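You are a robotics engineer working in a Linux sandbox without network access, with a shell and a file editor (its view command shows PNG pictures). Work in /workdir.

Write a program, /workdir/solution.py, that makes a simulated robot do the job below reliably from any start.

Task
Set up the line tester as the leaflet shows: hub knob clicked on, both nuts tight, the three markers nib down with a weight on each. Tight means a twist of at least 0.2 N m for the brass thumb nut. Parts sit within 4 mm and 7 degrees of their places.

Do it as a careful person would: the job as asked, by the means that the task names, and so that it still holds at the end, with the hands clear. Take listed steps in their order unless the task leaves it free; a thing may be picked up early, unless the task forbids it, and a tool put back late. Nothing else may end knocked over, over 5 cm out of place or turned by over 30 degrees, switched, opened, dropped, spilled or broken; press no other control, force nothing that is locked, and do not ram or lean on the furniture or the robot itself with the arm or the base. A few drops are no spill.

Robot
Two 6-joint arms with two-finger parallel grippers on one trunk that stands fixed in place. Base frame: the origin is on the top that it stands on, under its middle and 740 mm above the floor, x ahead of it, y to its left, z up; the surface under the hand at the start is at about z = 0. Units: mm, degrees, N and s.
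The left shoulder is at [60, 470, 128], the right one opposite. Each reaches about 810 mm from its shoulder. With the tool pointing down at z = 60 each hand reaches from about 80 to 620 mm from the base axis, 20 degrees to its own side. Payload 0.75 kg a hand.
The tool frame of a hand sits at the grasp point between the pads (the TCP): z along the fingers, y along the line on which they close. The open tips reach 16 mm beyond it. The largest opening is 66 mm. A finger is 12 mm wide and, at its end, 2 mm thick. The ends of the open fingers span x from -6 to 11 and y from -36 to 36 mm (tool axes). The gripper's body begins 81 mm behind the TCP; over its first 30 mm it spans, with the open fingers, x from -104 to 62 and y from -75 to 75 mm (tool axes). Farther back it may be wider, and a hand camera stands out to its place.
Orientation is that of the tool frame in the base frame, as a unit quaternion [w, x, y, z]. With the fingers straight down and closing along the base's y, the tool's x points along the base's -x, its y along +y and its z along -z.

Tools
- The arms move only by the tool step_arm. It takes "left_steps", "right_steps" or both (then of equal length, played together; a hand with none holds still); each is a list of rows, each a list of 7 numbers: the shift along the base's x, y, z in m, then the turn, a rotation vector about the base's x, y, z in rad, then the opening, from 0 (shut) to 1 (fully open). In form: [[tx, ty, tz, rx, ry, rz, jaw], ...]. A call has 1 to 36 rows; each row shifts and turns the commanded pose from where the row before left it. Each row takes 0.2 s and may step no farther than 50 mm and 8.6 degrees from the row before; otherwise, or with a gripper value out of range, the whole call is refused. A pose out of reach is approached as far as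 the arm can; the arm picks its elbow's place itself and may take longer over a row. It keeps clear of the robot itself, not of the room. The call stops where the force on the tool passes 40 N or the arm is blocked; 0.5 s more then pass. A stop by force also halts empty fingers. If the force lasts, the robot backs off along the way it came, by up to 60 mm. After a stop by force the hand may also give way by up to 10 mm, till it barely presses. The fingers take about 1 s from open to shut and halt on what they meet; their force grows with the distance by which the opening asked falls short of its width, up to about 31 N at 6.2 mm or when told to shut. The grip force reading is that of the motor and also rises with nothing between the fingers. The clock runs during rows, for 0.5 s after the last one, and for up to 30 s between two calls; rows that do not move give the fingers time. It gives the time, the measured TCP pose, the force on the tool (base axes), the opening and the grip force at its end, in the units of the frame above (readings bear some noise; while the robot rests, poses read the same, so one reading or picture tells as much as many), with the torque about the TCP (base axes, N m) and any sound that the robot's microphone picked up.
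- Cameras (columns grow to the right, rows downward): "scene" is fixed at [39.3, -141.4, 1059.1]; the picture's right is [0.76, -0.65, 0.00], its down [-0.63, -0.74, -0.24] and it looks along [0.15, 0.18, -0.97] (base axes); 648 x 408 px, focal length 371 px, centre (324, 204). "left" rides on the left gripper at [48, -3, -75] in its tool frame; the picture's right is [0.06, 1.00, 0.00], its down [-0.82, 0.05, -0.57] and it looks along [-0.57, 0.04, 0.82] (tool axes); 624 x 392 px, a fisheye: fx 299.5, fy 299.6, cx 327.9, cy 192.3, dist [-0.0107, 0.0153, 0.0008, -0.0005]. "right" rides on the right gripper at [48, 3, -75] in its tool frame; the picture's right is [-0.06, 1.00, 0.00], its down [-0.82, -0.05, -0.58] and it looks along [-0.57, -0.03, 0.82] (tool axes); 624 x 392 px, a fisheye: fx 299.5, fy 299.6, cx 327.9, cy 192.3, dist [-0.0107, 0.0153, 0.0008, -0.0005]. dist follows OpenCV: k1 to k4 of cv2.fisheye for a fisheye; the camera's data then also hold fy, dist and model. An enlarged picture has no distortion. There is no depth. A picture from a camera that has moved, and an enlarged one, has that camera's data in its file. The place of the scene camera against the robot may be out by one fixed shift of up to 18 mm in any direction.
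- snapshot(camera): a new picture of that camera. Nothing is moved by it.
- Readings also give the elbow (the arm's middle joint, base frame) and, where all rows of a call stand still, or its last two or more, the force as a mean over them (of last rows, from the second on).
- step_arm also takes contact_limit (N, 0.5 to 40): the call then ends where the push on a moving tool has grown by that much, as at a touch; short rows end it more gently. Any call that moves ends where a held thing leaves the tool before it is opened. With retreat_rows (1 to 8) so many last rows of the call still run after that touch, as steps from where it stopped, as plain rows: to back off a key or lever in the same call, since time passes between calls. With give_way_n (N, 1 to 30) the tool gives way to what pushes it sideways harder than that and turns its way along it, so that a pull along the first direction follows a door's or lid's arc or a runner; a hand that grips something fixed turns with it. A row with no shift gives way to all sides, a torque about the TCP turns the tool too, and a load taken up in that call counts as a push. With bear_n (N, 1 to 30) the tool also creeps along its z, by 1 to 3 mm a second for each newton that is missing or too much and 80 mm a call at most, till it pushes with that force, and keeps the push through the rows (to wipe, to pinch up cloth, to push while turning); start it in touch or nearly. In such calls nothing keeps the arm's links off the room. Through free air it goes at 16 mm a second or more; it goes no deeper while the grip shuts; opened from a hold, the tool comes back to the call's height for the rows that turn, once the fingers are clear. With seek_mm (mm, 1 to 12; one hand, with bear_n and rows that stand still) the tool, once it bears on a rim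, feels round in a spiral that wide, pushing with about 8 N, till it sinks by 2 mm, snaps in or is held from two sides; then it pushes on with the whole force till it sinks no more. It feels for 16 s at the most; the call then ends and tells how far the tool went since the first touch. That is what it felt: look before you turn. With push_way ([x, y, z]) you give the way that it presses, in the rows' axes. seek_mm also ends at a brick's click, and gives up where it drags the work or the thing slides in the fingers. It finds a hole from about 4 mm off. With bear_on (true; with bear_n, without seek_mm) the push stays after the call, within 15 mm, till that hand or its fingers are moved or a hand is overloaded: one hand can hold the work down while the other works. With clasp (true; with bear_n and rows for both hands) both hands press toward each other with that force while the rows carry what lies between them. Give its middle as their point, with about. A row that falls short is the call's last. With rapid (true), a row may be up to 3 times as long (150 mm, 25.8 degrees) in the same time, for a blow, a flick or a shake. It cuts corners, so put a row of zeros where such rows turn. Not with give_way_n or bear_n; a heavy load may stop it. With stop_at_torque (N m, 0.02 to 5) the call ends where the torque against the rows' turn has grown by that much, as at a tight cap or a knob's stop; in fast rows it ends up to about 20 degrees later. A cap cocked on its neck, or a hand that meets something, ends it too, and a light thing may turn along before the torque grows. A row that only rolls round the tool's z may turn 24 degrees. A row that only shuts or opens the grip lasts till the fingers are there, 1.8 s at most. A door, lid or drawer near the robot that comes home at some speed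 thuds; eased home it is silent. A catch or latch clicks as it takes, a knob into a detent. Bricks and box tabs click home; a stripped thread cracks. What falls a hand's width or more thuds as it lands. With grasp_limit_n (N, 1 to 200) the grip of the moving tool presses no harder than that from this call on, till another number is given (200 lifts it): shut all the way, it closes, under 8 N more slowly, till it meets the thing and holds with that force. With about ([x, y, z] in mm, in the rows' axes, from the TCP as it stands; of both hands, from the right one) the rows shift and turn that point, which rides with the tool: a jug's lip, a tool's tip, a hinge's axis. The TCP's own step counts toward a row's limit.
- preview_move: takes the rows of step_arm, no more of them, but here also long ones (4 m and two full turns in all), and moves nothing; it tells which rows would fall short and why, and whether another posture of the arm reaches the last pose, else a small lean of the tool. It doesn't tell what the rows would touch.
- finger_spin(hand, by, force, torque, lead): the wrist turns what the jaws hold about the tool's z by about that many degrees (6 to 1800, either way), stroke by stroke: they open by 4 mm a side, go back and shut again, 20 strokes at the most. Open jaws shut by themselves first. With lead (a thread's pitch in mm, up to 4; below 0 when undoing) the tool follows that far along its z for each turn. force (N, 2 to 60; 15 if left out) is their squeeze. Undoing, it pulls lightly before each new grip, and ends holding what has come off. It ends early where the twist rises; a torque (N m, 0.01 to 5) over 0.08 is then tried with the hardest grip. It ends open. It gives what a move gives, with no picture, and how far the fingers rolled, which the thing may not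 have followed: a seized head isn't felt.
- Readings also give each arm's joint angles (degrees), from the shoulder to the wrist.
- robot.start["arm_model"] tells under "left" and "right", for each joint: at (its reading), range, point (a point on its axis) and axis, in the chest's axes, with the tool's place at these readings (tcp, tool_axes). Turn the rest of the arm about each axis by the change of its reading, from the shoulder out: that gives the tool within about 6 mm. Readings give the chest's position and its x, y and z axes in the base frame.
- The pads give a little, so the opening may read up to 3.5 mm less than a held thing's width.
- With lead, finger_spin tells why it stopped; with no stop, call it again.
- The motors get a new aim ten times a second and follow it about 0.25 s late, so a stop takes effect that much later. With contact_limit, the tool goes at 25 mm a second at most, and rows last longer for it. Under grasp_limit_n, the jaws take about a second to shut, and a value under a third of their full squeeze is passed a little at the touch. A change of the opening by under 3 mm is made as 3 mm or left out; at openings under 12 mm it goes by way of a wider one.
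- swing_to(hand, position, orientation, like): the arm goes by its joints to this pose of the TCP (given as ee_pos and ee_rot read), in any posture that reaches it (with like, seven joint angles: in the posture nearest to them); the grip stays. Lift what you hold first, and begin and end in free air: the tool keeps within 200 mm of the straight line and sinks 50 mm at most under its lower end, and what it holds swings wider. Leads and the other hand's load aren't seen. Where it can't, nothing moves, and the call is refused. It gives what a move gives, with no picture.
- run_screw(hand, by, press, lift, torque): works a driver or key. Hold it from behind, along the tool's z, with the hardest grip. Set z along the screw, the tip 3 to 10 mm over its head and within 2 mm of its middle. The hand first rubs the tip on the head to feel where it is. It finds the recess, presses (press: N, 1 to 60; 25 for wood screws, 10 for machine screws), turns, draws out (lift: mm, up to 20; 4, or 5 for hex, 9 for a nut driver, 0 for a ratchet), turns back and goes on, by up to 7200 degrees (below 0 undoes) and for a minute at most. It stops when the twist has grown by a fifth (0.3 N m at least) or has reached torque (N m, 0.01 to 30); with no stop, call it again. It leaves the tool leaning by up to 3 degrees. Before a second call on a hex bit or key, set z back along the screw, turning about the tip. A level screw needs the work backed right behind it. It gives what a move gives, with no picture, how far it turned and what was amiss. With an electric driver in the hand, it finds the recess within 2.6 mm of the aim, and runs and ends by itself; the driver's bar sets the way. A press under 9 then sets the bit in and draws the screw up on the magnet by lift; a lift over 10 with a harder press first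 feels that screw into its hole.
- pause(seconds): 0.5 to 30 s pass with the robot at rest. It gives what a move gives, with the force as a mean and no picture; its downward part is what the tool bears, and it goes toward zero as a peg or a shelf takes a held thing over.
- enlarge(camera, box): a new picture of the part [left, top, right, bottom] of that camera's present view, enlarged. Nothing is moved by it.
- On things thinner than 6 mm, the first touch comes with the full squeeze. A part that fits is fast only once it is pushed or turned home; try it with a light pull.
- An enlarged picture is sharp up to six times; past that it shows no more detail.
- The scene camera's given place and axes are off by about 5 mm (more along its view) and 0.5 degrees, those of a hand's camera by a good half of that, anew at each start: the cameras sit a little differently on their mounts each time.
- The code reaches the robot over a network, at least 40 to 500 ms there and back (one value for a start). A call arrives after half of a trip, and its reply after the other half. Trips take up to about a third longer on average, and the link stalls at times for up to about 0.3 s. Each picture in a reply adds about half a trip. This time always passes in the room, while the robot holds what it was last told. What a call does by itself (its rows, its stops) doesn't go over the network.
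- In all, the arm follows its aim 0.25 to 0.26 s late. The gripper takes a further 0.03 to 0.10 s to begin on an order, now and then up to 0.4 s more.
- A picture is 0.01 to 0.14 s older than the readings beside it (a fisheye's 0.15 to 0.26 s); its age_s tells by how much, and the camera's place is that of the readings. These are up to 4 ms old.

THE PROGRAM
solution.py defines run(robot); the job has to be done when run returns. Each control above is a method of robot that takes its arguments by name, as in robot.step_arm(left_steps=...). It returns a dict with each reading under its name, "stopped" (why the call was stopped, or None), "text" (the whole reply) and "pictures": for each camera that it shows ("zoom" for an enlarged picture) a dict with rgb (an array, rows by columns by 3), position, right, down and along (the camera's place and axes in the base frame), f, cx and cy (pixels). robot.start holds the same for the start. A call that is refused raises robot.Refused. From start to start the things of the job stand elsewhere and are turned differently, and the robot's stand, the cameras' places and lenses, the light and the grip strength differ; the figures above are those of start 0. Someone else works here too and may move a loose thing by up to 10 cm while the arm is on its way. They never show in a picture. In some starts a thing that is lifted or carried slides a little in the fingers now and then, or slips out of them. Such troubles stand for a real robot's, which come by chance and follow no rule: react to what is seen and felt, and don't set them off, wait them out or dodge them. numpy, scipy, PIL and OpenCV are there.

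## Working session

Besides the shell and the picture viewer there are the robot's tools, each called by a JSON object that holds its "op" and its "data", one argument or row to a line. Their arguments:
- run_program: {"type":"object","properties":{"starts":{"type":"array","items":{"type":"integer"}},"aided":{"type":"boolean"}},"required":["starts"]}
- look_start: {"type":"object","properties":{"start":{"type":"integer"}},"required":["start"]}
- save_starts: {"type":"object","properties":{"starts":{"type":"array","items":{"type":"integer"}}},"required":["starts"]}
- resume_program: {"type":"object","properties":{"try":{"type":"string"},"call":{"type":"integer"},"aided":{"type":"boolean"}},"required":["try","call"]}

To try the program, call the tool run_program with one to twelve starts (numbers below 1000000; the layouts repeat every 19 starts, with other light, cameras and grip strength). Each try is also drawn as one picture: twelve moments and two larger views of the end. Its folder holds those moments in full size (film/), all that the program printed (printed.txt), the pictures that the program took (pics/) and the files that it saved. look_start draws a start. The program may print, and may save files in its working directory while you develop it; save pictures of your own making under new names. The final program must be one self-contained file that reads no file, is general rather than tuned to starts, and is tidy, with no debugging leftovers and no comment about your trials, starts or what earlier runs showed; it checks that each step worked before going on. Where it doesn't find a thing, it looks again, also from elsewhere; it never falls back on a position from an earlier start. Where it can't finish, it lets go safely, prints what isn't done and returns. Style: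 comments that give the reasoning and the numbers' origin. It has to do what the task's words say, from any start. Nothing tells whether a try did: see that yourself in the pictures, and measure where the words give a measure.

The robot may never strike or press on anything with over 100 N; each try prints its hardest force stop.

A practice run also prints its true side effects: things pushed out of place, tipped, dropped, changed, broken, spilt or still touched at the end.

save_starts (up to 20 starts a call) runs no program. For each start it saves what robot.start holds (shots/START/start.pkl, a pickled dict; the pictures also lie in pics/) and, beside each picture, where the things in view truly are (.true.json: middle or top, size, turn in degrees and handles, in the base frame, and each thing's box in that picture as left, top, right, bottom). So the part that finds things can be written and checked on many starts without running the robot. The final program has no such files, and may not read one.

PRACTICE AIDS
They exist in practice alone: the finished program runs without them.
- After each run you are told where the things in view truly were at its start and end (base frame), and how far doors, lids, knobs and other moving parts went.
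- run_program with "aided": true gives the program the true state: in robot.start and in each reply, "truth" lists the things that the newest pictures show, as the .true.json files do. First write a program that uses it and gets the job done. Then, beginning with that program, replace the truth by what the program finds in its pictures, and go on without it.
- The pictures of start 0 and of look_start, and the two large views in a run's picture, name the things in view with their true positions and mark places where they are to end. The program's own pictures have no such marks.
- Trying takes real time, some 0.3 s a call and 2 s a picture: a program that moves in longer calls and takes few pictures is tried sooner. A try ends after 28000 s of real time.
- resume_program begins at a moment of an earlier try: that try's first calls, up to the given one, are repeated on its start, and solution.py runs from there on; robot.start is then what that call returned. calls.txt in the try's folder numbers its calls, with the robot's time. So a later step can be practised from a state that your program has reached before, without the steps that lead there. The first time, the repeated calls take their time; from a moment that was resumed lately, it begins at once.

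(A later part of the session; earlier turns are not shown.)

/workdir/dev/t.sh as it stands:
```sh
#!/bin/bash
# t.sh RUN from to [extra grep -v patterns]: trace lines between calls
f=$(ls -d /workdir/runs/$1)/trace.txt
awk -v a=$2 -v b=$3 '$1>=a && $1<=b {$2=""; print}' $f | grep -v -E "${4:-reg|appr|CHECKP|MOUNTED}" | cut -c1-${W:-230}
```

```bash
cd /workdir && W=170 dev/t.sh 017_start15 859 1054 'reg|appr|CHECKP|jaw|plate|route| leg'
```

```text
859  MOUNTED bush
859  STEP 13 black marker
864  measure 0.83/86 moved [-0.3 -0.1 1.2] black marker rig[-90.9 275.1 82.6] t0.8 (err[0.1 0.1 0.6] true t179)
867  glide [0.3 0.8 0.3 0.1 0.1 -0.1] F [0.6 -1.5 4.9]
869  glide [-0.4 1.6 -0.4 0.2 0.1 0.3] F [-0.3 -0.1 -6.3]
870  hold 0.83/97 w 14.5 moved [-1.1 0.2 0.3] [0.4 -2.1 0.0] black marker rig[-88.9 275.0 152.2] t2.7 (err[1.1 -1.0 0.2] true t178)
874  hold 0.76/99 w 14.5 moved [0.1 -0.0 -0.2] [0.2 0.1 0.0] black marker rig[-6.5 74.4 196.0] t0.5 (err[0.5 -0.6 0.0] true t179)
875  measure 0.96/131 moved [0.8 1.0 -0.2] bush rig[-4.4 73.5 92.8] t0.1 (err[-0.4 -0.5 -0.2] true t0)
880  glide [-0.3 -0.4 -0.2 0.0 0.1 0.3] F [10.3 -10.9 5.0]
881  glide [0.4 -0.4 -0.3 0.0 0.0 0.4] F [9.5 -10.0 4.0]
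882  glide [0.2 -0.2 0.7 -0.2 0.0 0.5] F [2.4 -1.9 4.4]
882  lower True [0.1 -0.7 -2.3] calls 3
882  put tool tilt 2 q [-46 18 77 -3 88 -2]
884  glide [-0.7 1.1 -2.1 0.4 0.5 0.5] F [-3.5 4.1 -4.0]
885  measure 0.84/84 moved [-0.3 0.1 3.2] black marker rig[-4.5 73.2 108.2] t1.3 (err[0.5 0.2 0.2] true t179)
886  MOUNTED black marker
886  STEP 14 blue marker
889  measure 0.82/77 moved [-0.2 0.1 0.0] blue marker rig[-90.9 215.7 81.9] t0.7 (err[0.1 -0.3 -0.1] true t179)
891  glide [0.8 -0.4 1.1 0.1 -0.3 -0.2] F [0.9 -0.8 4.0]
893  glide [-2.0 1.2 0.9 0.3 -0.1 -0.3] F [-1.2 1.7 -5.2]
894  hold 0.86/84 w 14.5 moved [-0.5 0.1 -0.4] [0.2 -2.3 0.0] blue marker rig[-91.7 215.7 153.3] t2.8 (err[0.3 -0.3 0.3] true t178)
899  hold 0.73/84 w 14.5 moved [-0.0 -0.0 0.2] [-0.1 0.7 -0.0] blue marker rig[-5.2 29.7 195.0] t0.8 (err[-0.2 -0.3 -0.0] true t179)
900  measure 0.86/96 moved [0.2 0.7 0.5] bush rig[-4.5 33.2 93.5] t0.0 (err[0.5 0.2 0.5] true t0)
903  glide [0.9 0.1 -0.2 -0.3 -0.2 -0.0] F [9.2 -9.1 3.4]
904  glide [0.8 0.3 1.6 -0.2 -0.2 -0.1] F [9.2 -9.1 2.5]
905  glide [0.8 0.3 2.3 -0.3 -0.4 -0.2] F [1.0 -1.2 5.9]
905  lower True [1.7 -0.4 -0.6] calls 3
905  put tool tilt 12 q [ -46 16 81 -12 75 -134]
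907  glide [1.0 3.3 -2.2 0.2 -0.1 0.2] F [0.0 0.6 -5.4]
908  measure 0.87/73 moved [-1.1 -0.3 0.4] blue marker rig[-4.4 32.9 107.8] t1.1 (err[-0.4 -0.1 -0.2] true t179)
909  MOUNTED blue marker
909  STEP 15 red marker
913  measure 0.78/67 moved [0.3 0.5 -0.7] red marker rig[-90.6 334.8 81.6] t1.2 (err[0.4 -0.2 -0.4] true t179)
917  glide [-0.1 -1.0 -1.2 -0.2 -0.1 -0.1] F [0.9 -2.0 3.8]
919  glide [-2.5 0.0 0.2 -0.1 0.1 0.0] F [-0.3 0.0 -5.1]
920  hold 0.90/69 w 14.5 moved [-0.1 0.1 -0.4] [-0.2 -2.1 -0.1] red marker rig[-91.6 335.2 154.7] t2.9 (err[0.4 0.2 -0.3] true t177)
925  hold 0.84/73 w 14.5 moved [-0.0 0.1 0.2] [-0.3 0.4 -0.1] red marker rig[-3.4 -58.4 192.5] t0.5 (err[-0.4 -0.4 -0.5] true t179)
926  measure 0.99/27 moved [-0.1 0.8 0.3] bush rig[-3.8 -55.7 93.3] t0.0 (err[0.2 -0.7 0.3] true t0)
929  glide [-0.2 0.3 1.1 -0.1 -0.0 0.1] F [8.7 -10.2 4.3]
930  glide [-0.5 -0.4 -0.5 -0.2 0.0 -0.0] F [10.0 -11.6 3.2]
931  glide [0.5 0.3 2.2 -0.5 0.2 0.0] F [-1.0 -0.2 2.6]
931  lower True [0.0 -0.9 -0.7] calls 3
931  put tool tilt 22 q [ -50 24 71 -18 69 -137]
933  glide [0.5 2.7 -2.6 0.3 0.2 0.4] F [-4.2 4.8 -5.4]
934  measure 0.89/62 moved [-2.0 1.4 1.0] red marker rig[-5.5 -54.6 108.1] t0.7 (err[-1.5 0.4 0.1] true t179)
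935  MOUNTED red marker
935  STEP 16 weight
939  measure 0.64/138 moved [0.3 -1.4 2.0] weight rig[-147.8 213.9 21.2] t0.0 (err[0.2 -1.1 1.2] true t0)
942  glide [-0.6 0.2 1.3 -0.0 -0.2 -0.2] F [1.9 -2.0 3.2]
944  glide [-2.7 0.9 -1.0 0.2 -0.1 -0.3] F [0.0 -0.4 -6.9]
945  hold 0.38/142 w 24.1 moved [-0.5 0.1 0.0] [0.1 -0.1 -0.0] weight rig[-149.6 215.5 54.0] t0.1 (err[0.4 -1.5 1.0] true t0)
950  hold 0.75/142 w 24.1 moved [0.1 0.0 -0.3] [-0.2 -0.2 -0.0] weight rig[6.6 53.2 208.0] t0.5 (err[-0.4 -0.8 -0.0] true t1)
951  measure 0.84/67 moved [0.5 0.5 -0.3] black marker rig[-4.7 73.1 107.2] t1.4 (err[-0.7 0.1 -0.8] true t179)
957  glide [-0.2 0.7 -1.7 0.1 0.1 -0.2] F [8.6 -9.8 3.2]
958  glide [0.5 0.3 0.0 -0.1 -0.2 -0.2] F [5.0 -6.5 3.9]
958  lower True [0.6 0.3 -3.0] calls 2
958  put tool tilt 0 q [-46 17 76 -4 88 13]
962  glide [-0.2 1.2 -0.3 0.1 0.2 0.1] F [-8.1 7.7 -4.8]
963  measure 0.56/138 moved [-3.1 0.1 -0.4] weight rig[-8.4 73.1 173.3] t0.4 (err[-0.4 -0.9 0.3] true t2)
964  MOUNTED weight
964  STEP 17 weight
967  measure 0.65/139 moved [0.3 -1.5 1.9] weight rig[-147.9 273.9 21.2] t0.3 (err[0.1 -1.1 1.2] true t0)
969  glide [-0.5 -0.7 -0.2 -0.3 0.2 0.1] F [0.9 -1.1 3.8]
971  glide [-3.2 0.6 -0.3 -0.2 -0.0 0.2] F [0.5 -1.2 -6.4]
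972  hold 0.65/139 w 24.1 moved [-0.3 0.1 0.4] [-0.2 -0.5 -0.0] weight rig[-149.4 274.8 56.2] t0.1 (err[0.6 -1.2 1.2] true t0)
977  hold 0.75/140 w 24.1 moved [0.1 -0.0 -0.3] [0.1 -0.1 0.0] weight rig[0.5 8.5 209.1] t0.4 (err[-0.5 -0.5 0.1] true t1)
978  measure 0.69/64 moved [0.3 0.4 -0.3] blue marker rig[-4.4 33.0 107.2] t1.2 (err[-0.4 -0.0 -0.8] true t179)
981  glide [0.6 0.6 0.5 0.2 -0.3 0.1] F [9.2 -11.3 3.8]
982  glide [0.5 0.4 2.7 0.1 -0.4 -0.0] F [9.7 -11.9 4.9]
982  lower True [0.7 0.5 -0.3] calls 2
982  put tool tilt 1 q [-50 23 66 -3 92 24]
985  glide [-0.2 2.3 1.1 0.3 0.0 0.2] F [-8.8 9.6 -6.9]
986  measure 0.46/140 moved [-3.1 -0.4 -1.0] weight rig[-8.4 32.0 173.1] t0.4 (err[-0.4 -0.0 2.1] true t3)
987  MOUNTED weight
987  STEP 18 weight
991  measure 0.66/139 moved [-0.3 0.5 -2.0] weight rig[-59.6 404.1 10.2] t90.2 (err[0.4 -2.9 -2.8] true t90)
994  glide [-0.2 -0.5 -0.3 -0.1 -0.3 -0.2] F [-0.1 -0.2 2.8]
996  glide [-2.7 -1.9 -0.3 -0.0 0.2 -0.1] F [-0.5 -0.1 -5.9]
997  hold 0.66/133 w 24.1 moved [-0.4 0.0 0.9] [-0.2 -0.2 0.3] weight rig[-62.8 402.5 44.8] t89.9 (err[0.2 -3.5 -3.2] true t90)
1002  hold 0.76/134 w 24.1 moved [-0.9 0.3 1.2] [-0.0 -0.5 0.0] weight rig[-1.6 -59.4 208.6] t0.9 (err[5.4 -3.4 1.6] true t1)
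1003  measure 0.55/105 moved [0.4 -0.1 -1.6] red marker rig[-3.2 -56.6 105.9] t2.0 (err[-0.2 -0.6 -9.1] true t178)
1007  glide [1.4 -1.1 7.0 -0.4 -0.8 -0.4] F [0.8 -1.3 7.4]
1010  lower False [0.6 1.4 13.3] calls 4
1011  glide [-0.2 1.8 -5.9 0.8 0.2 0.5] F [0.7 -0.8 -7.0]
1014  hold 0.69/136 w 24.1 moved [1.1 -0.3 -1.5] [-0.0 -1.3 0.0] weight rig[-3.1 -54.6 199.8] t1.1 (err[2.9 -1.6 -0.2] true t1)
1015  measure 0.90/105 moved [0.1 1.3 0.5] red marker rig[-3.5 -55.1 108.0] t2.8 (err[-0.5 -0.1 0.0] true t178)
1018  glide [0.8 -0.8 0.2 -0.0 0.1 -0.0] F [1.1 -2.1 3.7]
1019  glide [3.3 0.0 3.9 -0.3 -0.4 0.2] F [1.0 1.1 3.3]
1019  lower True [3.4 -0.1 0.9] calls 2
1019  put tool tilt 49 q [-64 13 94 41 40 -63]
1024  glide [1.0 1.0 -3.8 0.6 0.4 -0.1] F [0.0 -0.7 -5.5]
1025  measure 0.50/135 moved [-5.3 2.2 -0.1] weight rig[-9.1 -53.7 173.9] t0.2 (err[-0.1 0.3 0.9] true t4)
1026  MOUNTED weight
1036  confirm False -37 weight rig[-5.5 73.3 172.8] t2.1 (err[17.5 -2.7 2.8] true t13)
1045  confirm False -29 weight rig[-4.5 35.0 172.6] t2.7 (err[9.5 4.0 -0.4] true t7)
1054  confirm True 50 weight rig[-8.6 -54.6 172.8] t4.1 (err[0.4 -0.6 -0.2] true t4)
1054  REVIEW [False, False, False]
1054  STEP 16 weight
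```

```bash
cd /workdir && for r in 017_start9 017_start8; do echo $r; sed -n '/STEP 16/,$p' runs/$r/trace.txt | grep -E "STEP|measure|confirm|REVIEW|TROUBLE|lower" | head -32 | cut -c1-170; done
```

```text
017_start9
 890 2550  STEP 16 weight
 894 2560    measure 0.71/120 moved [0.2 0.3 0.9] weight rig[-127.1 265.7 20.2] t0.2 (err[0.9 -0.3 0.2] true t0)
 907 2591    measure 0.87/57 moved [1.0 4.2 -0.1] black marker rig[-0.6 76.2 107.4] t1.3 (err[0.4 2.2 -0.6] true t178)
 913 2610    lower True [0.7 0.0 -2.5] calls 2
 920 2662    measure 0.64/131 moved [-2.7 -0.8 0.6] weight rig[-4.7 71.6 173.5] t0.5 (err[-0.7 -1.4 0.5] true t3)
 921 2662  STEP 17 weight
 925 2674    measure 0.65/140 moved [0.2 0.1 1.1] weight rig[-127.0 320.3 20.4] t0.1 (err[1.0 -0.7 0.4] true t0)
 938 2725    measure 0.77/66 moved [1.8 -0.1 0.1] blue marker rig[-0.1 32.9 107.6] t0.8 (err[-0.1 -1.1 -0.4] true t179)
 943 2744    lower True [0.6 0.3 -0.6] calls 2
 947 2765    measure 0.61/136 moved [-3.0 -3.1 -1.5] weight rig[-5.3 30.3 172.5] t0.3 (err[-0.3 -1.7 0.5] true t3)
 948 2766  STEP 18 weight
 952 2776    measure 0.89/118 moved [1.9 0.1 1.3] weight rig[-141.7 373.4 20.6] t0.1 (err[2.3 -0.6 0.6] true t0)
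 964 2807    measure 0.60/17 moved [-0.1 -0.9 -0.2] red marker rig[-2.5 -56.9 107.3] t2.5 (err[-0.5 -1.9 -4.7] true t179)
 974 2886    lower False [2.4 -1.0 8.8] calls 5
 979 2898    measure 0.70/26 moved [-0.1 1.5 -0.5] red marker rig[-2.6 -54.5 107.0] t1.7 (err[-0.6 -0.5 -1.0] true t178)
 985 2918    lower True [1.3 -0.3 1.9] calls 2
 990 2948    measure 0.87/103 moved [-2.5 0.0 0.6] weight rig[-5.0 -55.5 173.7] t0.1 (err[-1.0 -1.5 0.7] true t1)
1003 2968    confirm False -32 weight rig[-1.3 71.5 171.8] t3.7 (err[12.7 -2.5 -0.2] true t9)
1012 2984    confirm False -32 weight rig[-1.1 33.6 174.6] t0.7 (err[8.9 2.6 1.6] true t6)
1021 2995    confirm True 47 weight rig[-5.0 -56.6 173.1] t1.5 (err[-1.0 -2.6 0.1] true t1)
1021 2995  REVIEW [False, False, True]
1021 2995  STEP 16 weight
1024 2999    measure 0.35/113 moved [0.0 0.0 0.0] weight rig[-1.3 71.5 171.8] t3.7 (err[12.7 -2.5 -0.2] true t9)
1024 2999  TROUBLE the weight is not where it was
1036 3022    confirm False -36 weight rig[-0.8 73.8 173.5] t1.9 (err[13.2 -0.2 1.5] true t9)
1126 3186  STEP 16 weight
1129 3208    measure 0.41/86 moved [-1.0 -1.7 -1.3] weight rig[38.3 -5.9 51.2] t90.9 (err[48.3 -36.9 -121.8] true t6)
1129 3208  TROUBLE a pose is out of the left arm's reach
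1143 3232    confirm False -32 weight rig[-0.7 73.2 174.0] t2.2 (err[13.3 -0.8 2.0] true t9)
1273 3449  STEP 16 weight
1273 3449  TROUBLE no weight is to be seen
1286 3470    confirm False -32 weight rig[-0.7 73.2 172.5] t3.8 (err[13.3 -0.8 0.5] true t9)
017_start8
 842 2435  STEP 16 weight
 846 2445    measure 0.61/135 moved [0.7 -2.0 2.0] weight rig[-159.8 246.7 21.3] t0.0 (err[0.2 -2.3 1.3] true t0)
 857 2470    measure 0.80/65 moved [0.3 0.6 -0.1] black marker rig[-5.4 71.9 107.4] t0.9 (err[-0.4 0.9 -0.6] true t179)
 863 2490    lower True [0.0 -0.6 -1.8] calls 2
 867 2513    measure 0.60/130 moved [0.8 3.1 -1.6] weight rig[-5.5 74.2 173.5] t0.7 (err[0.5 0.2 0.5] true t2)
 868 2513  STEP 17 weight
 872 2522    measure 0.71/140 moved [-0.2 -0.3 -1.8] weight rig[-2.7 402.3 10.5] t88.8 (err[-0.7 -3.7 -1.5] true t88)
 885 2553    measure 0.87/107 moved [1.2 -0.9 2.6] blue marker rig[-4.3 30.4 110.1] t0.4 (err[1.7 0.4 2.1] true t179)
 892 2625    lower False [0.4 0.2 12.0] calls 4
 897 2639    measure 0.88/100 moved [-0.7 -0.7 0.8] blue marker rig[-6.3 30.5 108.3] t0.6 (err[-0.3 -0.5 0.3] true t179)
 904 2668    lower True [0.0 -0.4 -0.7] calls 2
 910 2721    measure 0.51/133 moved [-7.7 -4.9 -1.7] weight rig[-12.8 26.6 172.2] t0.4 (err[-0.8 -0.4 1.2] true t5)
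 911 2722  TROUBLE the weight does not sit in its place
 925 2746    confirm False -22 weight rig[-6.0 30.3 173.1] t6.8 (err[6.0 3.3 2.1] true t5)
1054 2978  STEP 17 weight
1058 2988    measure 0.74/123 moved [-0.2 -1.2 -0.4] weight rig[-159.4 404.9 11.8] t89.5 (err[-0.4 -2.1 -0.2] true t90)
1074 3024    measure 0.23/11 moved [0.0 0.0 0.0] blue marker rig[-5.5 31.3 107.5] t0.0 (err[-0.5 -40.7 5.5] true t178)
1084 3143    lower True [-1.6 1.5 -6.3] calls 5
1092 3167    measure 0.29/123 moved [0.0 0.0 0.0] weight rig[-5.8 31.2 173.0] t0.2 (err[15.2 21.2 12.0] true t20)
1092 3167  TROUBLE the weight is not where it was put
1105 3191    confirm False -30 weight rig[-6.1 30.0 177.1] t1.1 (err[14.9 20.0 16.1] true t20)
1251 3463  STEP 17 weight
1256 3479    measure 0.25/64 moved [0.0 0.0 0.0] weight rig[22.3 -27.1 50.4] t91.6 (err[43.3 -37.1 -110.6] true t20)
1256 3479  TROUBLE the weight is not where it was
1269 3504    confirm False -28 weight rig[-5.5 29.9 173.9] t1.0 (err[15.5 19.9 12.9] true t20)
1408 3773  STEP 17 weight
1411 3779    measure 0.22/60 moved [0.0 0.0 0.0] weight rig[22.3 -27.1 50.4] t91.6 (err[43.3 -37.1 -110.6] true t20)
1411 3779  TROUBLE the weight is not where it was
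1424 3808    confirm False -26 weight rig[-6.5 29.8 175.7] t1.1 (err[14.5 19.8 14.7] true t20)
1540 4061  STEP 17 weight
1543 4070    measure 0.34/57 moved [0.0 0.0 0.0] weight rig[22.3 -27.1 50.4] t91.6 (err[43.3 -37.1 -110.6] true t20)
1543 4070  TROUBLE the weight is not where it was
```

```bash
cd /workdir && W=190 dev/t.sh 017_start8 868 911 'CHECKP|jaw|plate|route' ; grep -n -B12 -A6 "passed its limit" runs/017_start8/trace.txt | head -50 | cut -c1-200
```

```text
868  MOUNTED weight
868  STEP 17 weight
868  leg weight cost 8.7 left alpha 50 tool tilt 39 seat
869  TEXT step_arm stops so far: 1, the hardest at 46 N
870  TEXT step_arm stops so far: 1, the hardest at 46 N
871  reg None [0.0 0.0 -0.0] [0.0 0.0 0.0]
872  measure 0.71/140 moved [-0.2 -0.3 -1.8] weight rig[-2.7 402.3 10.5] t88.8 (err[-0.7 -3.7 -1.5] true t88)
873  TEXT step_arm stops so far: 1, the hardest at 46 N
873  appr [1.5 -1.6 0.1 -0.1 -0.2 -0.3]
874  TEXT step_arm stops so far: 1, the hardest at 46 N
874  appr [0.2 -0.5 1.6 -0.1 0.2 0.4]
875  TEXT step_arm stops so far: 1, the hardest at 46 N
875  glide [-1.4 -1.3 -0.9 -0.4 -0.0 -0.4] F [0.9 0.9 3.7]
876  TEXT step_arm stops so far: 1, the hardest at 46 N
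876  appr [0.2 -0.0 1.2 -0.1 0.0 0.0]
877  TEXT step_arm stops so far: 1, the hardest at 46 N
878  TEXT step_arm stops so far: 1, the hardest at 46 N
878  glide [-2.0 -0.3 -1.7 -0.1 0.6 -0.3] F [-0.4 0.1 -7.3]
879  hold 0.34/126 w 23.8 moved [0.3 0.1 -0.4] [0.0 0.4 -0.0] weight rig[-4.7 402.6 43.4] t88.9 (err[-0.7 -4.4 -1.6] true t88)
881  TEXT step_arm stops so far: 1, the hardest at 46 N
882  TEXT step_arm stops so far: 1, the hardest at 46 N
883  reg None [0.0 -0.0 0.0] [0.0 0.0 0.0]
884  hold 0.78/129 w 23.8 moved [-1.4 0.1 2.2] [0.0 -1.2 -0.0] weight rig[-2.9 32.5 208.4] t1.4 (err[5.1 2.5 2.4] true t1)
885  measure 0.87/107 moved [1.2 -0.9 2.6] blue marker rig[-4.3 30.4 110.1] t0.4 (err[1.7 0.4 2.1] true t179)
886  TEXT step_arm stops so far: 1, the hardest at 46 N
886  appr [2.8 1.2 -0.2 0.2 -0.1 0.2]
887  TEXT step_arm stops so far: 1, the hardest at 46 N
887  appr [0.1 0.6 0.9 0.0 -0.2 -0.1]
888  TEXT step_arm stops so far: 1, the hardest at 46 N
888  appr [0.2 -0.4 0.9 -0.0 0.1 -0.1]
889  TEXT step_arm stops so far: 1, the hardest at 46 N
889  glide [2.0 0.1 4.6 -0.2 -0.8 0.0] F [1.3 -2.1 7.8]
890  TEXT step_arm stops so far: 1, the hardest at 46 N
891  TEXT step_arm stops so far: 1, the hardest at 46 N
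892  TEXT step_arm stops so far: 1, the hardest at 46 N
892  lower False [0.4 0.2 12.0] calls 4
893  TEXT step_arm stops so far: 1, the hardest at 46 N
893  glide [-0.1 0.1 -4.1 0.8 0.3 0.1] F [-0.1 -2.1 -4.9]
894  TEXT step_arm stops so far: 1, the hardest at 46 N
895  reg 0.70/103 [-1.6 0.9 -4.7] [0.4 -0.5 0.0]
896  hold 0.76/131 w 23.8 moved [-0.0 0.0 0.0] [-0.0 -0.1 0.0] weight rig[-6.6 30.3 203.0] t0.9 (err[3.4 2.3 -0.0] true t1)
897  measure 0.88/100 moved [-0.7 -0.7 0.8] blue marker rig[-6.3 30.5 108.3] t0.6 (err[-0.3 -0.5 0.3] true t179)
898  TEXT step_arm stops so far: 1, the hardest at 46 N
898  appr [0.6 -0.6 0.0 0.0 -0.2 0.1]
899  TEXT step_arm stops so far: 1, the hardest at 46 N
899  appr [0.8 -0.0 -0.0 -0.0 -0.0 0.1]
900  TEXT step_arm stops so far: 1, the hardest at 46 N
900  appr [-1.4 0.1 0.6 0.3 0.0 -0.1]
901  TEXT step_arm stops so far: 1, the hardest at 46 N
901  appr [-0.8 0.6 -2.6 0.0 0.1 0.1]
902  TEXT step_arm stops so far: 1, the hardest at 46 N
902  appr [0.4 0.3 0.6 -0.1 -0.1 -0.1]
903  TEXT step_arm stops so far: 1, the hardest at 46 N
903  glide [-0.1 -0.1 1.7 -0.1 0.2 0.2] F [0.7 -1.2 3.1]
904  TEXT step_arm stops so far: 1, the hardest at 46 N
904  glide [0.1 -0.4 2.3 -0.1 0.2 0.1] F [1.0 -0.9 3.1]
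904  lower True [0.0 -0.4 -0.7] calls 2
904  put tool tilt 49 q [ -69 25 77 43 91 -108]
905  TEXT step_arm stops so far: 1, the hardest at 46 N
905  appr [-1.1 -1.5 0.2 -0.1 -0.1 -0.1]
906  TEXT step_arm stops so far: 1, the hardest at 46 N
906  appr [1.4 -0.1 0.3 -0.1 0.1 0.1]
907  TEXT step_arm stops so far: 1, the hardest at 46 N
907  appr [0.5 0.2 0.2 0.2 -0.1 -0.2]
908  TEXT step_arm stops so far: 1, the hardest at 46 N
909  TEXT step_arm stops so far: 1, the hardest at 46 N
909  glide [1.6 0.5 -1.6 0.5 -0.1 0.3] F [1.6 -2.0 -3.8]
910  measure 0.51/133 moved [-7.7 -4.9 -1.7] weight rig[-12.8 26.6 172.2] t0.4 (err[-0.8 -0.4 1.2] true t5)
911  TROUBLE the weight does not sit in its place
911  RECOVER
52- 133  308    hold 0.96/134 w 30.8 moved [-0.5 -0.0 0.0] [-0.1 0.3 -0.1] bearing ring rig[140.9 -199.9 37.6] t29.3 (err[-1.1 -0.9 -1.4] true t32)
53- 134  308     plate 0.97/139 [0.2 0.2 0.1] 
54- 136  315     reg 0.94/182 [0.4 0.6 0.5] [-0.2 0.2 0.0]
55- 137  316    hold 0.98/135 w 30.8 moved [0.3 0.0 -0.5] [-0.0 -2.0 -0.0] bearing ring rig[-23.0 -10.0 67.3] t2.2 (err[-0.0 0.0 0.3] true t2)
56- 138  319       appr [0.0 0.3 0.5 0.1 -0.0 0.2]
57- 139  321       appr [-0.4 0.3 0.1 0.0 -0.0 -0.3]
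58- 140  324       glide [1.1 0.7 3.9 0.1 -0.2 -0.1] F [-1.4 -1.3 7.6]
59- 141  330       glide [2.9 1.5 14.6 0.9 -1.0 -0.0] F [-2.5 -4.3 14.8]
60- 144  361    lower False [3.9 2.3 10.6] calls 5
61- 145  367       glide [2.1 -2.8 -9.5 -0.9 0.3 -0.0] F [0.9 1.0 -6.6]
62- 147  370     reg 0.89/172 [1.9 3.1 0.1] [-0.0 0.1 -0.0]
63- 148  371    hold 0.97/143 w 30.0 moved [1.6 -0.0 -0.0] [-0.2 -39.1 -0.1] bearing ring rig[-21.4 -10.1 62.3] t39.3 (err[1.6 2.9 0.3] true t38)
64: 149  387     TEXT step_arm stops so far: 1, the hardest at 46 N | stopped in row 36 (right hand): the force on the tool passed its limit at 46 N (the readings are from after the stop); the command
65: 149  387  TROUBLE the right arm stopped: stopped in row 36 (right hand): the force on the tool passed its limit at 46 N (the readings are from after the stop); the commanded pose is now the measur
66- 149  387  RECOVER
67- 150  391     TEXT swing_to stops so far: 1, the hardest at 46 N
68- 151  398     TEXT step_arm stops so far: 1, the hardest at 46 N
69- 152  402     TEXT step_arm stops so far: 1, the hardest at 46 N
70- 153  403     reg None [0.0 0.0 -0.0] [0.0 0.0 0.0]
71- 154  404    hold 0.97/139 w 30.0 moved [0.0 -0.0 -0.1] [0.0 -0.0 0.1] bearing ring rig[-49.0 -218.5 45.3] t90.4 (err[2.0 1.5 1.3] true t89)
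```

```bash
cd /workdir && cat > tmp/a.py <<'EOF'
import cv2, numpy as np
a=cv2.imread('runs/017_start15/film.png')[670:860,220:410]
b=cv2.imread('runs/017_start3/film.png')[600:1000,0:640]
cv2.imwrite('tmp/m.png',np.hstack([cv2.resize(a,(600,600),interpolation=cv2.INTER_CUBIC),cv2.resize(b,(960,600),interpolation=cv2.INTER_CUBIC)]))
EOF
dev/py tmp/a.py
```

```text
(no output)
```

View /workdir/tmp/m.png

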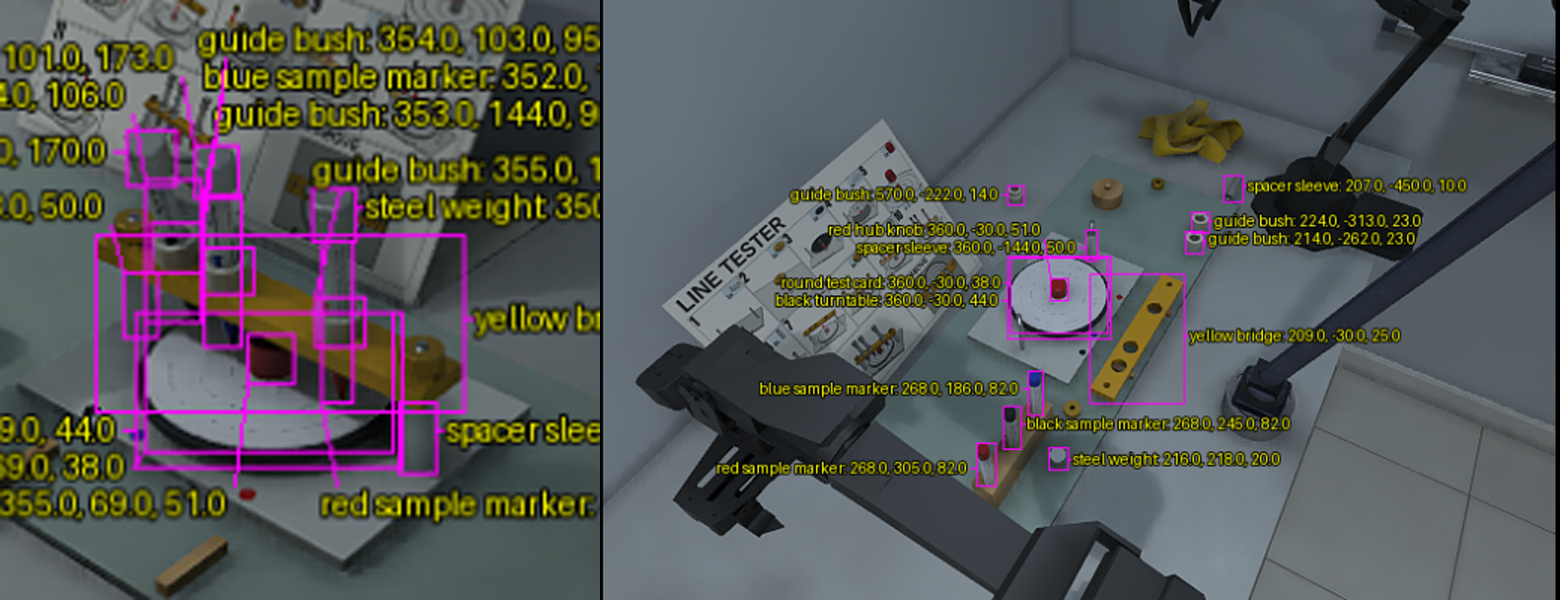

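```bash
cd /workdir && W=260 dev/t.sh 017_start15 120 124 | grep PARTS; W=230 dev/t.sh 017_start15 348 700 'reg|appr|CHECKP|jaw|plate|route|roll|glide|measure' ; echo; W=200 dev/t.sh 017_start3 318 380 'reg|appr|CHECKP|plate|route|found' | head -30
```

```text
124  PARTS brid [-150,0,27] t0 e170; turn [42,270,24] t0 e122; card [50,-270,40] t0 e117; bush [-145,-174,23] t0 e98; bush [-145,-289,23] t0 e96; bush [-33,-329,23] t0 e86; mark [-91,215,82] t1 e69; ring [-80,-345,13] t0 e64; mark [-91,275,82] t1 e59; nut [81,
348  MOUNTED bridge
348  STEP 8 nut
348  leg nut cost 7.2 right alpha 0 tool tilt 0 seat
358  hold 0.88/127 w 24.9 moved [-0.6 -0.1 0.4] [-0.3 1.2 0.0] nut rig[80.4 -167.5 43.2] t2.5
362  hold 0.78/127 w 24.9 moved [-0.0 0.0 0.1] [0.0 -0.0 -0.0] nut rig[5.5 -100.9 133.0] t0.5
365  lower True [-0.0 -0.0 0.3] calls 1
365  put tool tilt 2 q [55 32 64 2 82 -4]
432  MOUNTED nut
432  STEP 9 nut
432  leg nut cost inf
432  leg nut cost inf
432  leg nut cost inf
432  TROUBLE no way to take the nut
432  RECOVER
514  found 28
514  inspect nut [-123,391,12] t36 e46
525  found 1 nut [-123,389,10] t24 e3
525  inspect weig [-60,407,12] t90 e25
536  found 3 weig [-59,404,12] t91 e42; weig [-59,401,12] t90 e-1; weig [-59,399,12] t90 e-2
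536  found 2
536  found 2
536  PARTS bush [-145,-174,23] t0 e99; bush [-145,-289,23] t0 e88; mark [-90,216,82] t1 e79; bush [-33,-329,23] t0 e75; mark [-91,275,82] t1 e73; weig [-148,275,19] t0 e45; mark [-91,335,82] t1 e33; weig [-149,215,19] t0 e23; weig
536  STEP 9 nut
536  TROUBLE no nut is to be seen
536  RECOVER
549  confirm False -39 nut rig[-1.0 107.1 99.8] t1.8
628  found 28
628  inspect nut [-123,391,12] t36 e44
639  found 1 nut [-124,389,11] t37 e68
639  inspect weig [-60,407,12] t91 e23
650  found 1 weig [-59,404,12] t91 e41
650  found 1
650  inspect mark [-90,216,82] t1 e0
661  found 1 mark [-91,216,82] t1 e63
661  inspect mark [-91,335,82] t1 e0
671  found 1 mark [-91,334,82] t1 e55
671  PARTS bush [-33,-329,23] t0 e103; bush [-144,-174,23] t0 e98; bush [-145,-289,23] t0 e78; mark [-91,275,81] t1 e41; weig [-148,275,19] t0 e37; weig [-148,215,19] t0 e32; nut [-124,389,11] t37 e68; weig [-59,404,12] t91 e41; m
671  STEP 9 nut
671  leg nut cost 20.5 left alpha 30 tool tilt 17 via [-156.0 0.0 9.0] t0
681  hold 0.93/134 w 24.4 moved [-1.0 0.2 0.5] [0.7 2.6 -0.4] nut rig[-125.5 390.9 47.7] t37.5
685  hold 0.94/134 w 24.4 moved [-0.1 0.0 0.1] [-0.1 -0.2 0.0] nut rig[-143.8 -2.4 39.0] t0.5
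687  put tool tilt 33 q [-83 17 113 41 48 -98]
690  leg nut cost 7.7 left alpha 0 tool tilt 0 seat
699  hold 0.92/114 w 24.3 moved [-1.2 0.1 1.5] [-0.0 1.1 -0.0] nut rig[-152.3 3.7 47.8] t1.8

362  inspect slee [-152,-419,10] t90 e44
371  inspect weig [-153,404,12] t91 e25
```

```bash
cd /workdir && sed -n '/STEP 3 card/,/MOUNTED card/p' runs/017_start9/trace.txt | grep -v -E "reg|CHECKP|plate|route|found|appr" | awk '{$2="";print}' | cut -c1-170 | head -60; cat dev/plan0.py
```

```text
162  STEP 3 card
169  measure 0.93/154 moved [-2.2 2.4 -0.8] card rig[47.6 -267.5 39.5] t0.1 (err[-2.4 2.5 -0.5] true t0)
172  glide [-0.7 0.4 -0.8 0.1 0.2 0.1] F [10.0 0.4 -4.5]
173  jaw 0 5.8 32.5
175  glide [-0.5 1.5 -2.2 0.1 0.5 -0.0] F [0.7 0.0 -5.8]
181  watch 0.94/139 w 0.8 moved [-0.1 -0.7 -0.7] [0.3 0.0 -0.2] card rig[0.2 0.0 84.9] t14.5 (err[0.2 -1.0 -0.1] true t15)
183  watch 0.95/141 w 0.8 moved [0.3 -0.4 0.2] [0.0 -0.0 0.2] card rig[1.1 -0.4 70.6] t14.6 (err[0.1 -0.4 -0.4] true t15)
184  glide [0.6 -0.5 6.1 0.7 -0.5 -0.1] F [0.8 -0.7 6.8]
185  watch 0.96/141 w 0.8 moved [-0.3 -0.0 -0.0] [-0.0 0.0 -0.1] card rig[0.7 -0.4 64.9] t14.2 (err[-0.3 -0.4 -0.1] true t14)
186  watch 0.96/142 w 0.8 moved [0.0 0.0 -0.0] [0.0 -0.0 0.0] card rig[0.7 -0.4 64.9] t14.2 (err[-0.3 -0.4 -0.1] true t14)
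192  watch 0.96/142 w 0.8 moved [-0.0 -0.0 0.1] [0.1 0.0 -0.0] card rig[-0.6 -0.4 70.3] t14.7 (err[-0.6 -0.4 0.3] true t15)
193  glide [-0.8 -0.4 6.1 0.1 -0.7 -0.0] F [-2.3 -9.7 11.9]
194  watch 0.97/142 w 0.8 moved [0.1 -0.0 0.1] [0.1 -0.0 0.1] card rig[-0.3 -0.6 64.6] t14.4 (err[-0.3 -0.6 -0.4] true t15)
195  watch 0.97/142 w 0.8 moved [0.0 -0.0 0.0] [-0.0 -0.0 0.0] card rig[-0.3 -0.6 64.6] t14.4 (err[-0.3 -0.6 -0.4] true t15)
200  watch 0.96/142 w 0.8 moved [0.1 0.0 -0.2] [-0.2 0.0 -0.0] card rig[0.0 -0.3 68.1] t15.1 (err[0.0 -0.3 0.1] true t15)
201  glide [-0.9 1.3 6.1 0.1 -0.5 0.5] F [-1.7 -4.5 10.8]
202  watch 0.97/142 w 0.8 moved [-0.0 0.1 0.2] [0.1 -0.0 0.0] card rig[-1.0 1.8 64.3] t14.4 (err[0.0 -1.2 0.3] true t15)
203  watch 0.97/142 w 0.8 moved [-0.0 0.0 0.0] [-0.0 -0.0 0.0] card rig[-1.0 1.8 64.3] t14.4 (err[0.0 -1.2 0.3] true t15)
207  watch 0.96/141 w 0.8 moved [-0.2 0.0 -0.1] [-0.0 0.0 -0.0] card rig[-0.5 -0.5 69.0] t15.1 (err[-0.5 -0.5 -0.0] true t15)
208  glide [-0.7 0.8 6.2 0.3 -0.8 0.2] F [-1.2 -4.5 12.9]
209  watch 0.96/141 w 0.8 moved [0.1 0.0 0.1] [0.0 -0.0 0.1] card rig[-0.4 0.8 64.9] t14.2 (err[-0.4 -1.2 -0.1] true t14)
210  watch 0.96/141 w 0.8 moved [-0.0 0.0 -0.0] [0.0 0.0 -0.0] card rig[-0.4 0.8 64.9] t14.2 (err[-0.4 -1.2 -0.1] true t14)
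217  watch 0.96/141 w 0.8 moved [0.1 -0.1 0.1] [-0.1 0.0 -0.1] card rig[-0.7 -0.2 67.9] t15.2 (err[0.3 -0.2 -0.1] true t15)
218  glide [-0.7 1.3 6.0 0.1 -0.4 0.3] F [-0.8 -3.0 9.9]
219  watch 0.97/141 w 0.8 moved [-0.0 0.2 -0.1] [0.1 -0.0 0.1] card rig[-0.9 1.4 64.1] t14.5 (err[0.1 -0.6 0.1] true t15)
219  TROUBLE the card does not go over the hub
219  RECOVER
223  glide [4.2 -2.6 10.0 1.4 -0.3 -1.3] F [-1.4 -2.2 9.0]
224  jaw 15.5 15.5 0.1
225  glide [0.3 -0.6 3.0 0.2 -0.4 -0.3] F [-9.0 0.0 2.5]
226  glide [0.9 -1.9 0.7 0.1 -0.2 -0.4] F [2.0 0.1 -4.9]
242  confirm False -50 card rig[2.6 -2.4 35.6] t6.0
321  inspect slee [178,-131,10] t90 e42
330  inspect knob [52,-411,14] t90 e38
340  PARTS brid [-153,1,26] t0 e263; card [49,-271,40] t0 e111; bush [-145,-232,23] t0 e82; bush [-169,-377,23] t0 e80; bush [117,-188,23] t0 e75; mark [-91,215,82] t1 e7
340  STEP 3 card
346  measure 0.92/155 moved [-1.2 4.7 1.5] card rig[48.3 -266.3 41.2] t0.2 (err[-1.7 4.7 1.2] true t0)
350  glide [1.3 -0.3 -1.7 -0.1 0.3 -0.0] F [11.3 -0.1 -5.2]
351  jaw 0 5.7 33.6
353  glide [-0.3 1.1 -1.7 0.4 0.7 0.2] F [-0.5 -0.1 -5.4]
358  watch 0.98/139 w 0.8 moved [3.0 -3.5 -2.4] [-0.0 0.0 0.0] card rig[-2.8 -4.2 80.1] t13.1 (err[0.2 -0.2 0.1] true t13)
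360  watch 0.99/142 w 0.8 moved [-0.2 0.1 0.0] [0.0 0.0 0.1] card rig[0.4 -0.3 67.4] t13.2 (err[0.4 -0.3 0.4] true t13)
361  glide [0.6 -0.4 1.4 -0.0 0.1 -0.4] F [0.9 0.9 2.7]
362  watch 0.99/141 w 0.8 moved [0.2 0.2 -0.1] [-0.2 -0.0 -0.1] card rig[0.7 -0.5 57.3] t13.3 (err[-0.3 -0.5 0.3] true t13)
363  glide [-0.2 0.2 0.2 0.1 0.3 -0.2] F [-1.5 -0.3 3.2]
364  jaw 14 13.8 0.5
365  jaw 40 39.9 0.2
366  sunk True card rig[0.3 -1.4 45.6] t5.4 (err[0.3 -0.4 -0.4] true t6)
367  glide [-0.8 1.0 -2.3 -0.3 0.4 0.3] F [9.3 6.6 -5.4]
368  measure 1.00/130 moved [0.6 -0.3 0.1] card rig[0.5 -0.7 38.1] t0.0 (err[0.5 -0.7 0.1] true t0)
369  MOUNTED card
"""offline: plan the whole job from survey checkpoints"""
import sys; sys.path.insert(0,'/workdir/dev')
from instr import *
from multiprocessing import Pool
def go(d):
    job=restore(d+'/ck_0.pkl'); B=job.bench; P=job.fitter.planner; job.steps=job.leaflet(); out=[]
    for st in job.steps:
        seat=job.seat(st); loose=[p for p in B.parts if p.kind is st.kind and not p.mounted]
        if not loose: part=st.kind.at(seat); B.parts.append(part); out.append('none')
        else:
          part=min(loose,key=lambda p:length(p.centre-seat[:3,3])); s=part.name.split()[-1][:4]+':'
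          if part.kind is CARD: s+='%.0f'%P.card_leg(part,seat)[0]
          else:
            for _ in range(5):
                c,*leg=P.first_leg(part,seat,st.depth+20)
                if c==np.inf: s+='FAIL'; break
                s+='%s%d/%d(%.0f)'%(leg[0].side[0],angle(leg[1][:3,2],-Z)/DEG+.5,180.5-tilt(leg[2]),c); part.T=leg[3]
                if leg[3] is seat: break
          out.append(s)
        part.T=seat; part.mounted=True; st.part=part
    return d[5:]+' '+' '.join(out)
if __name__=='__main__':
    for r in Pool(2).imap(go,sys.argv[1:]): print(r)
```

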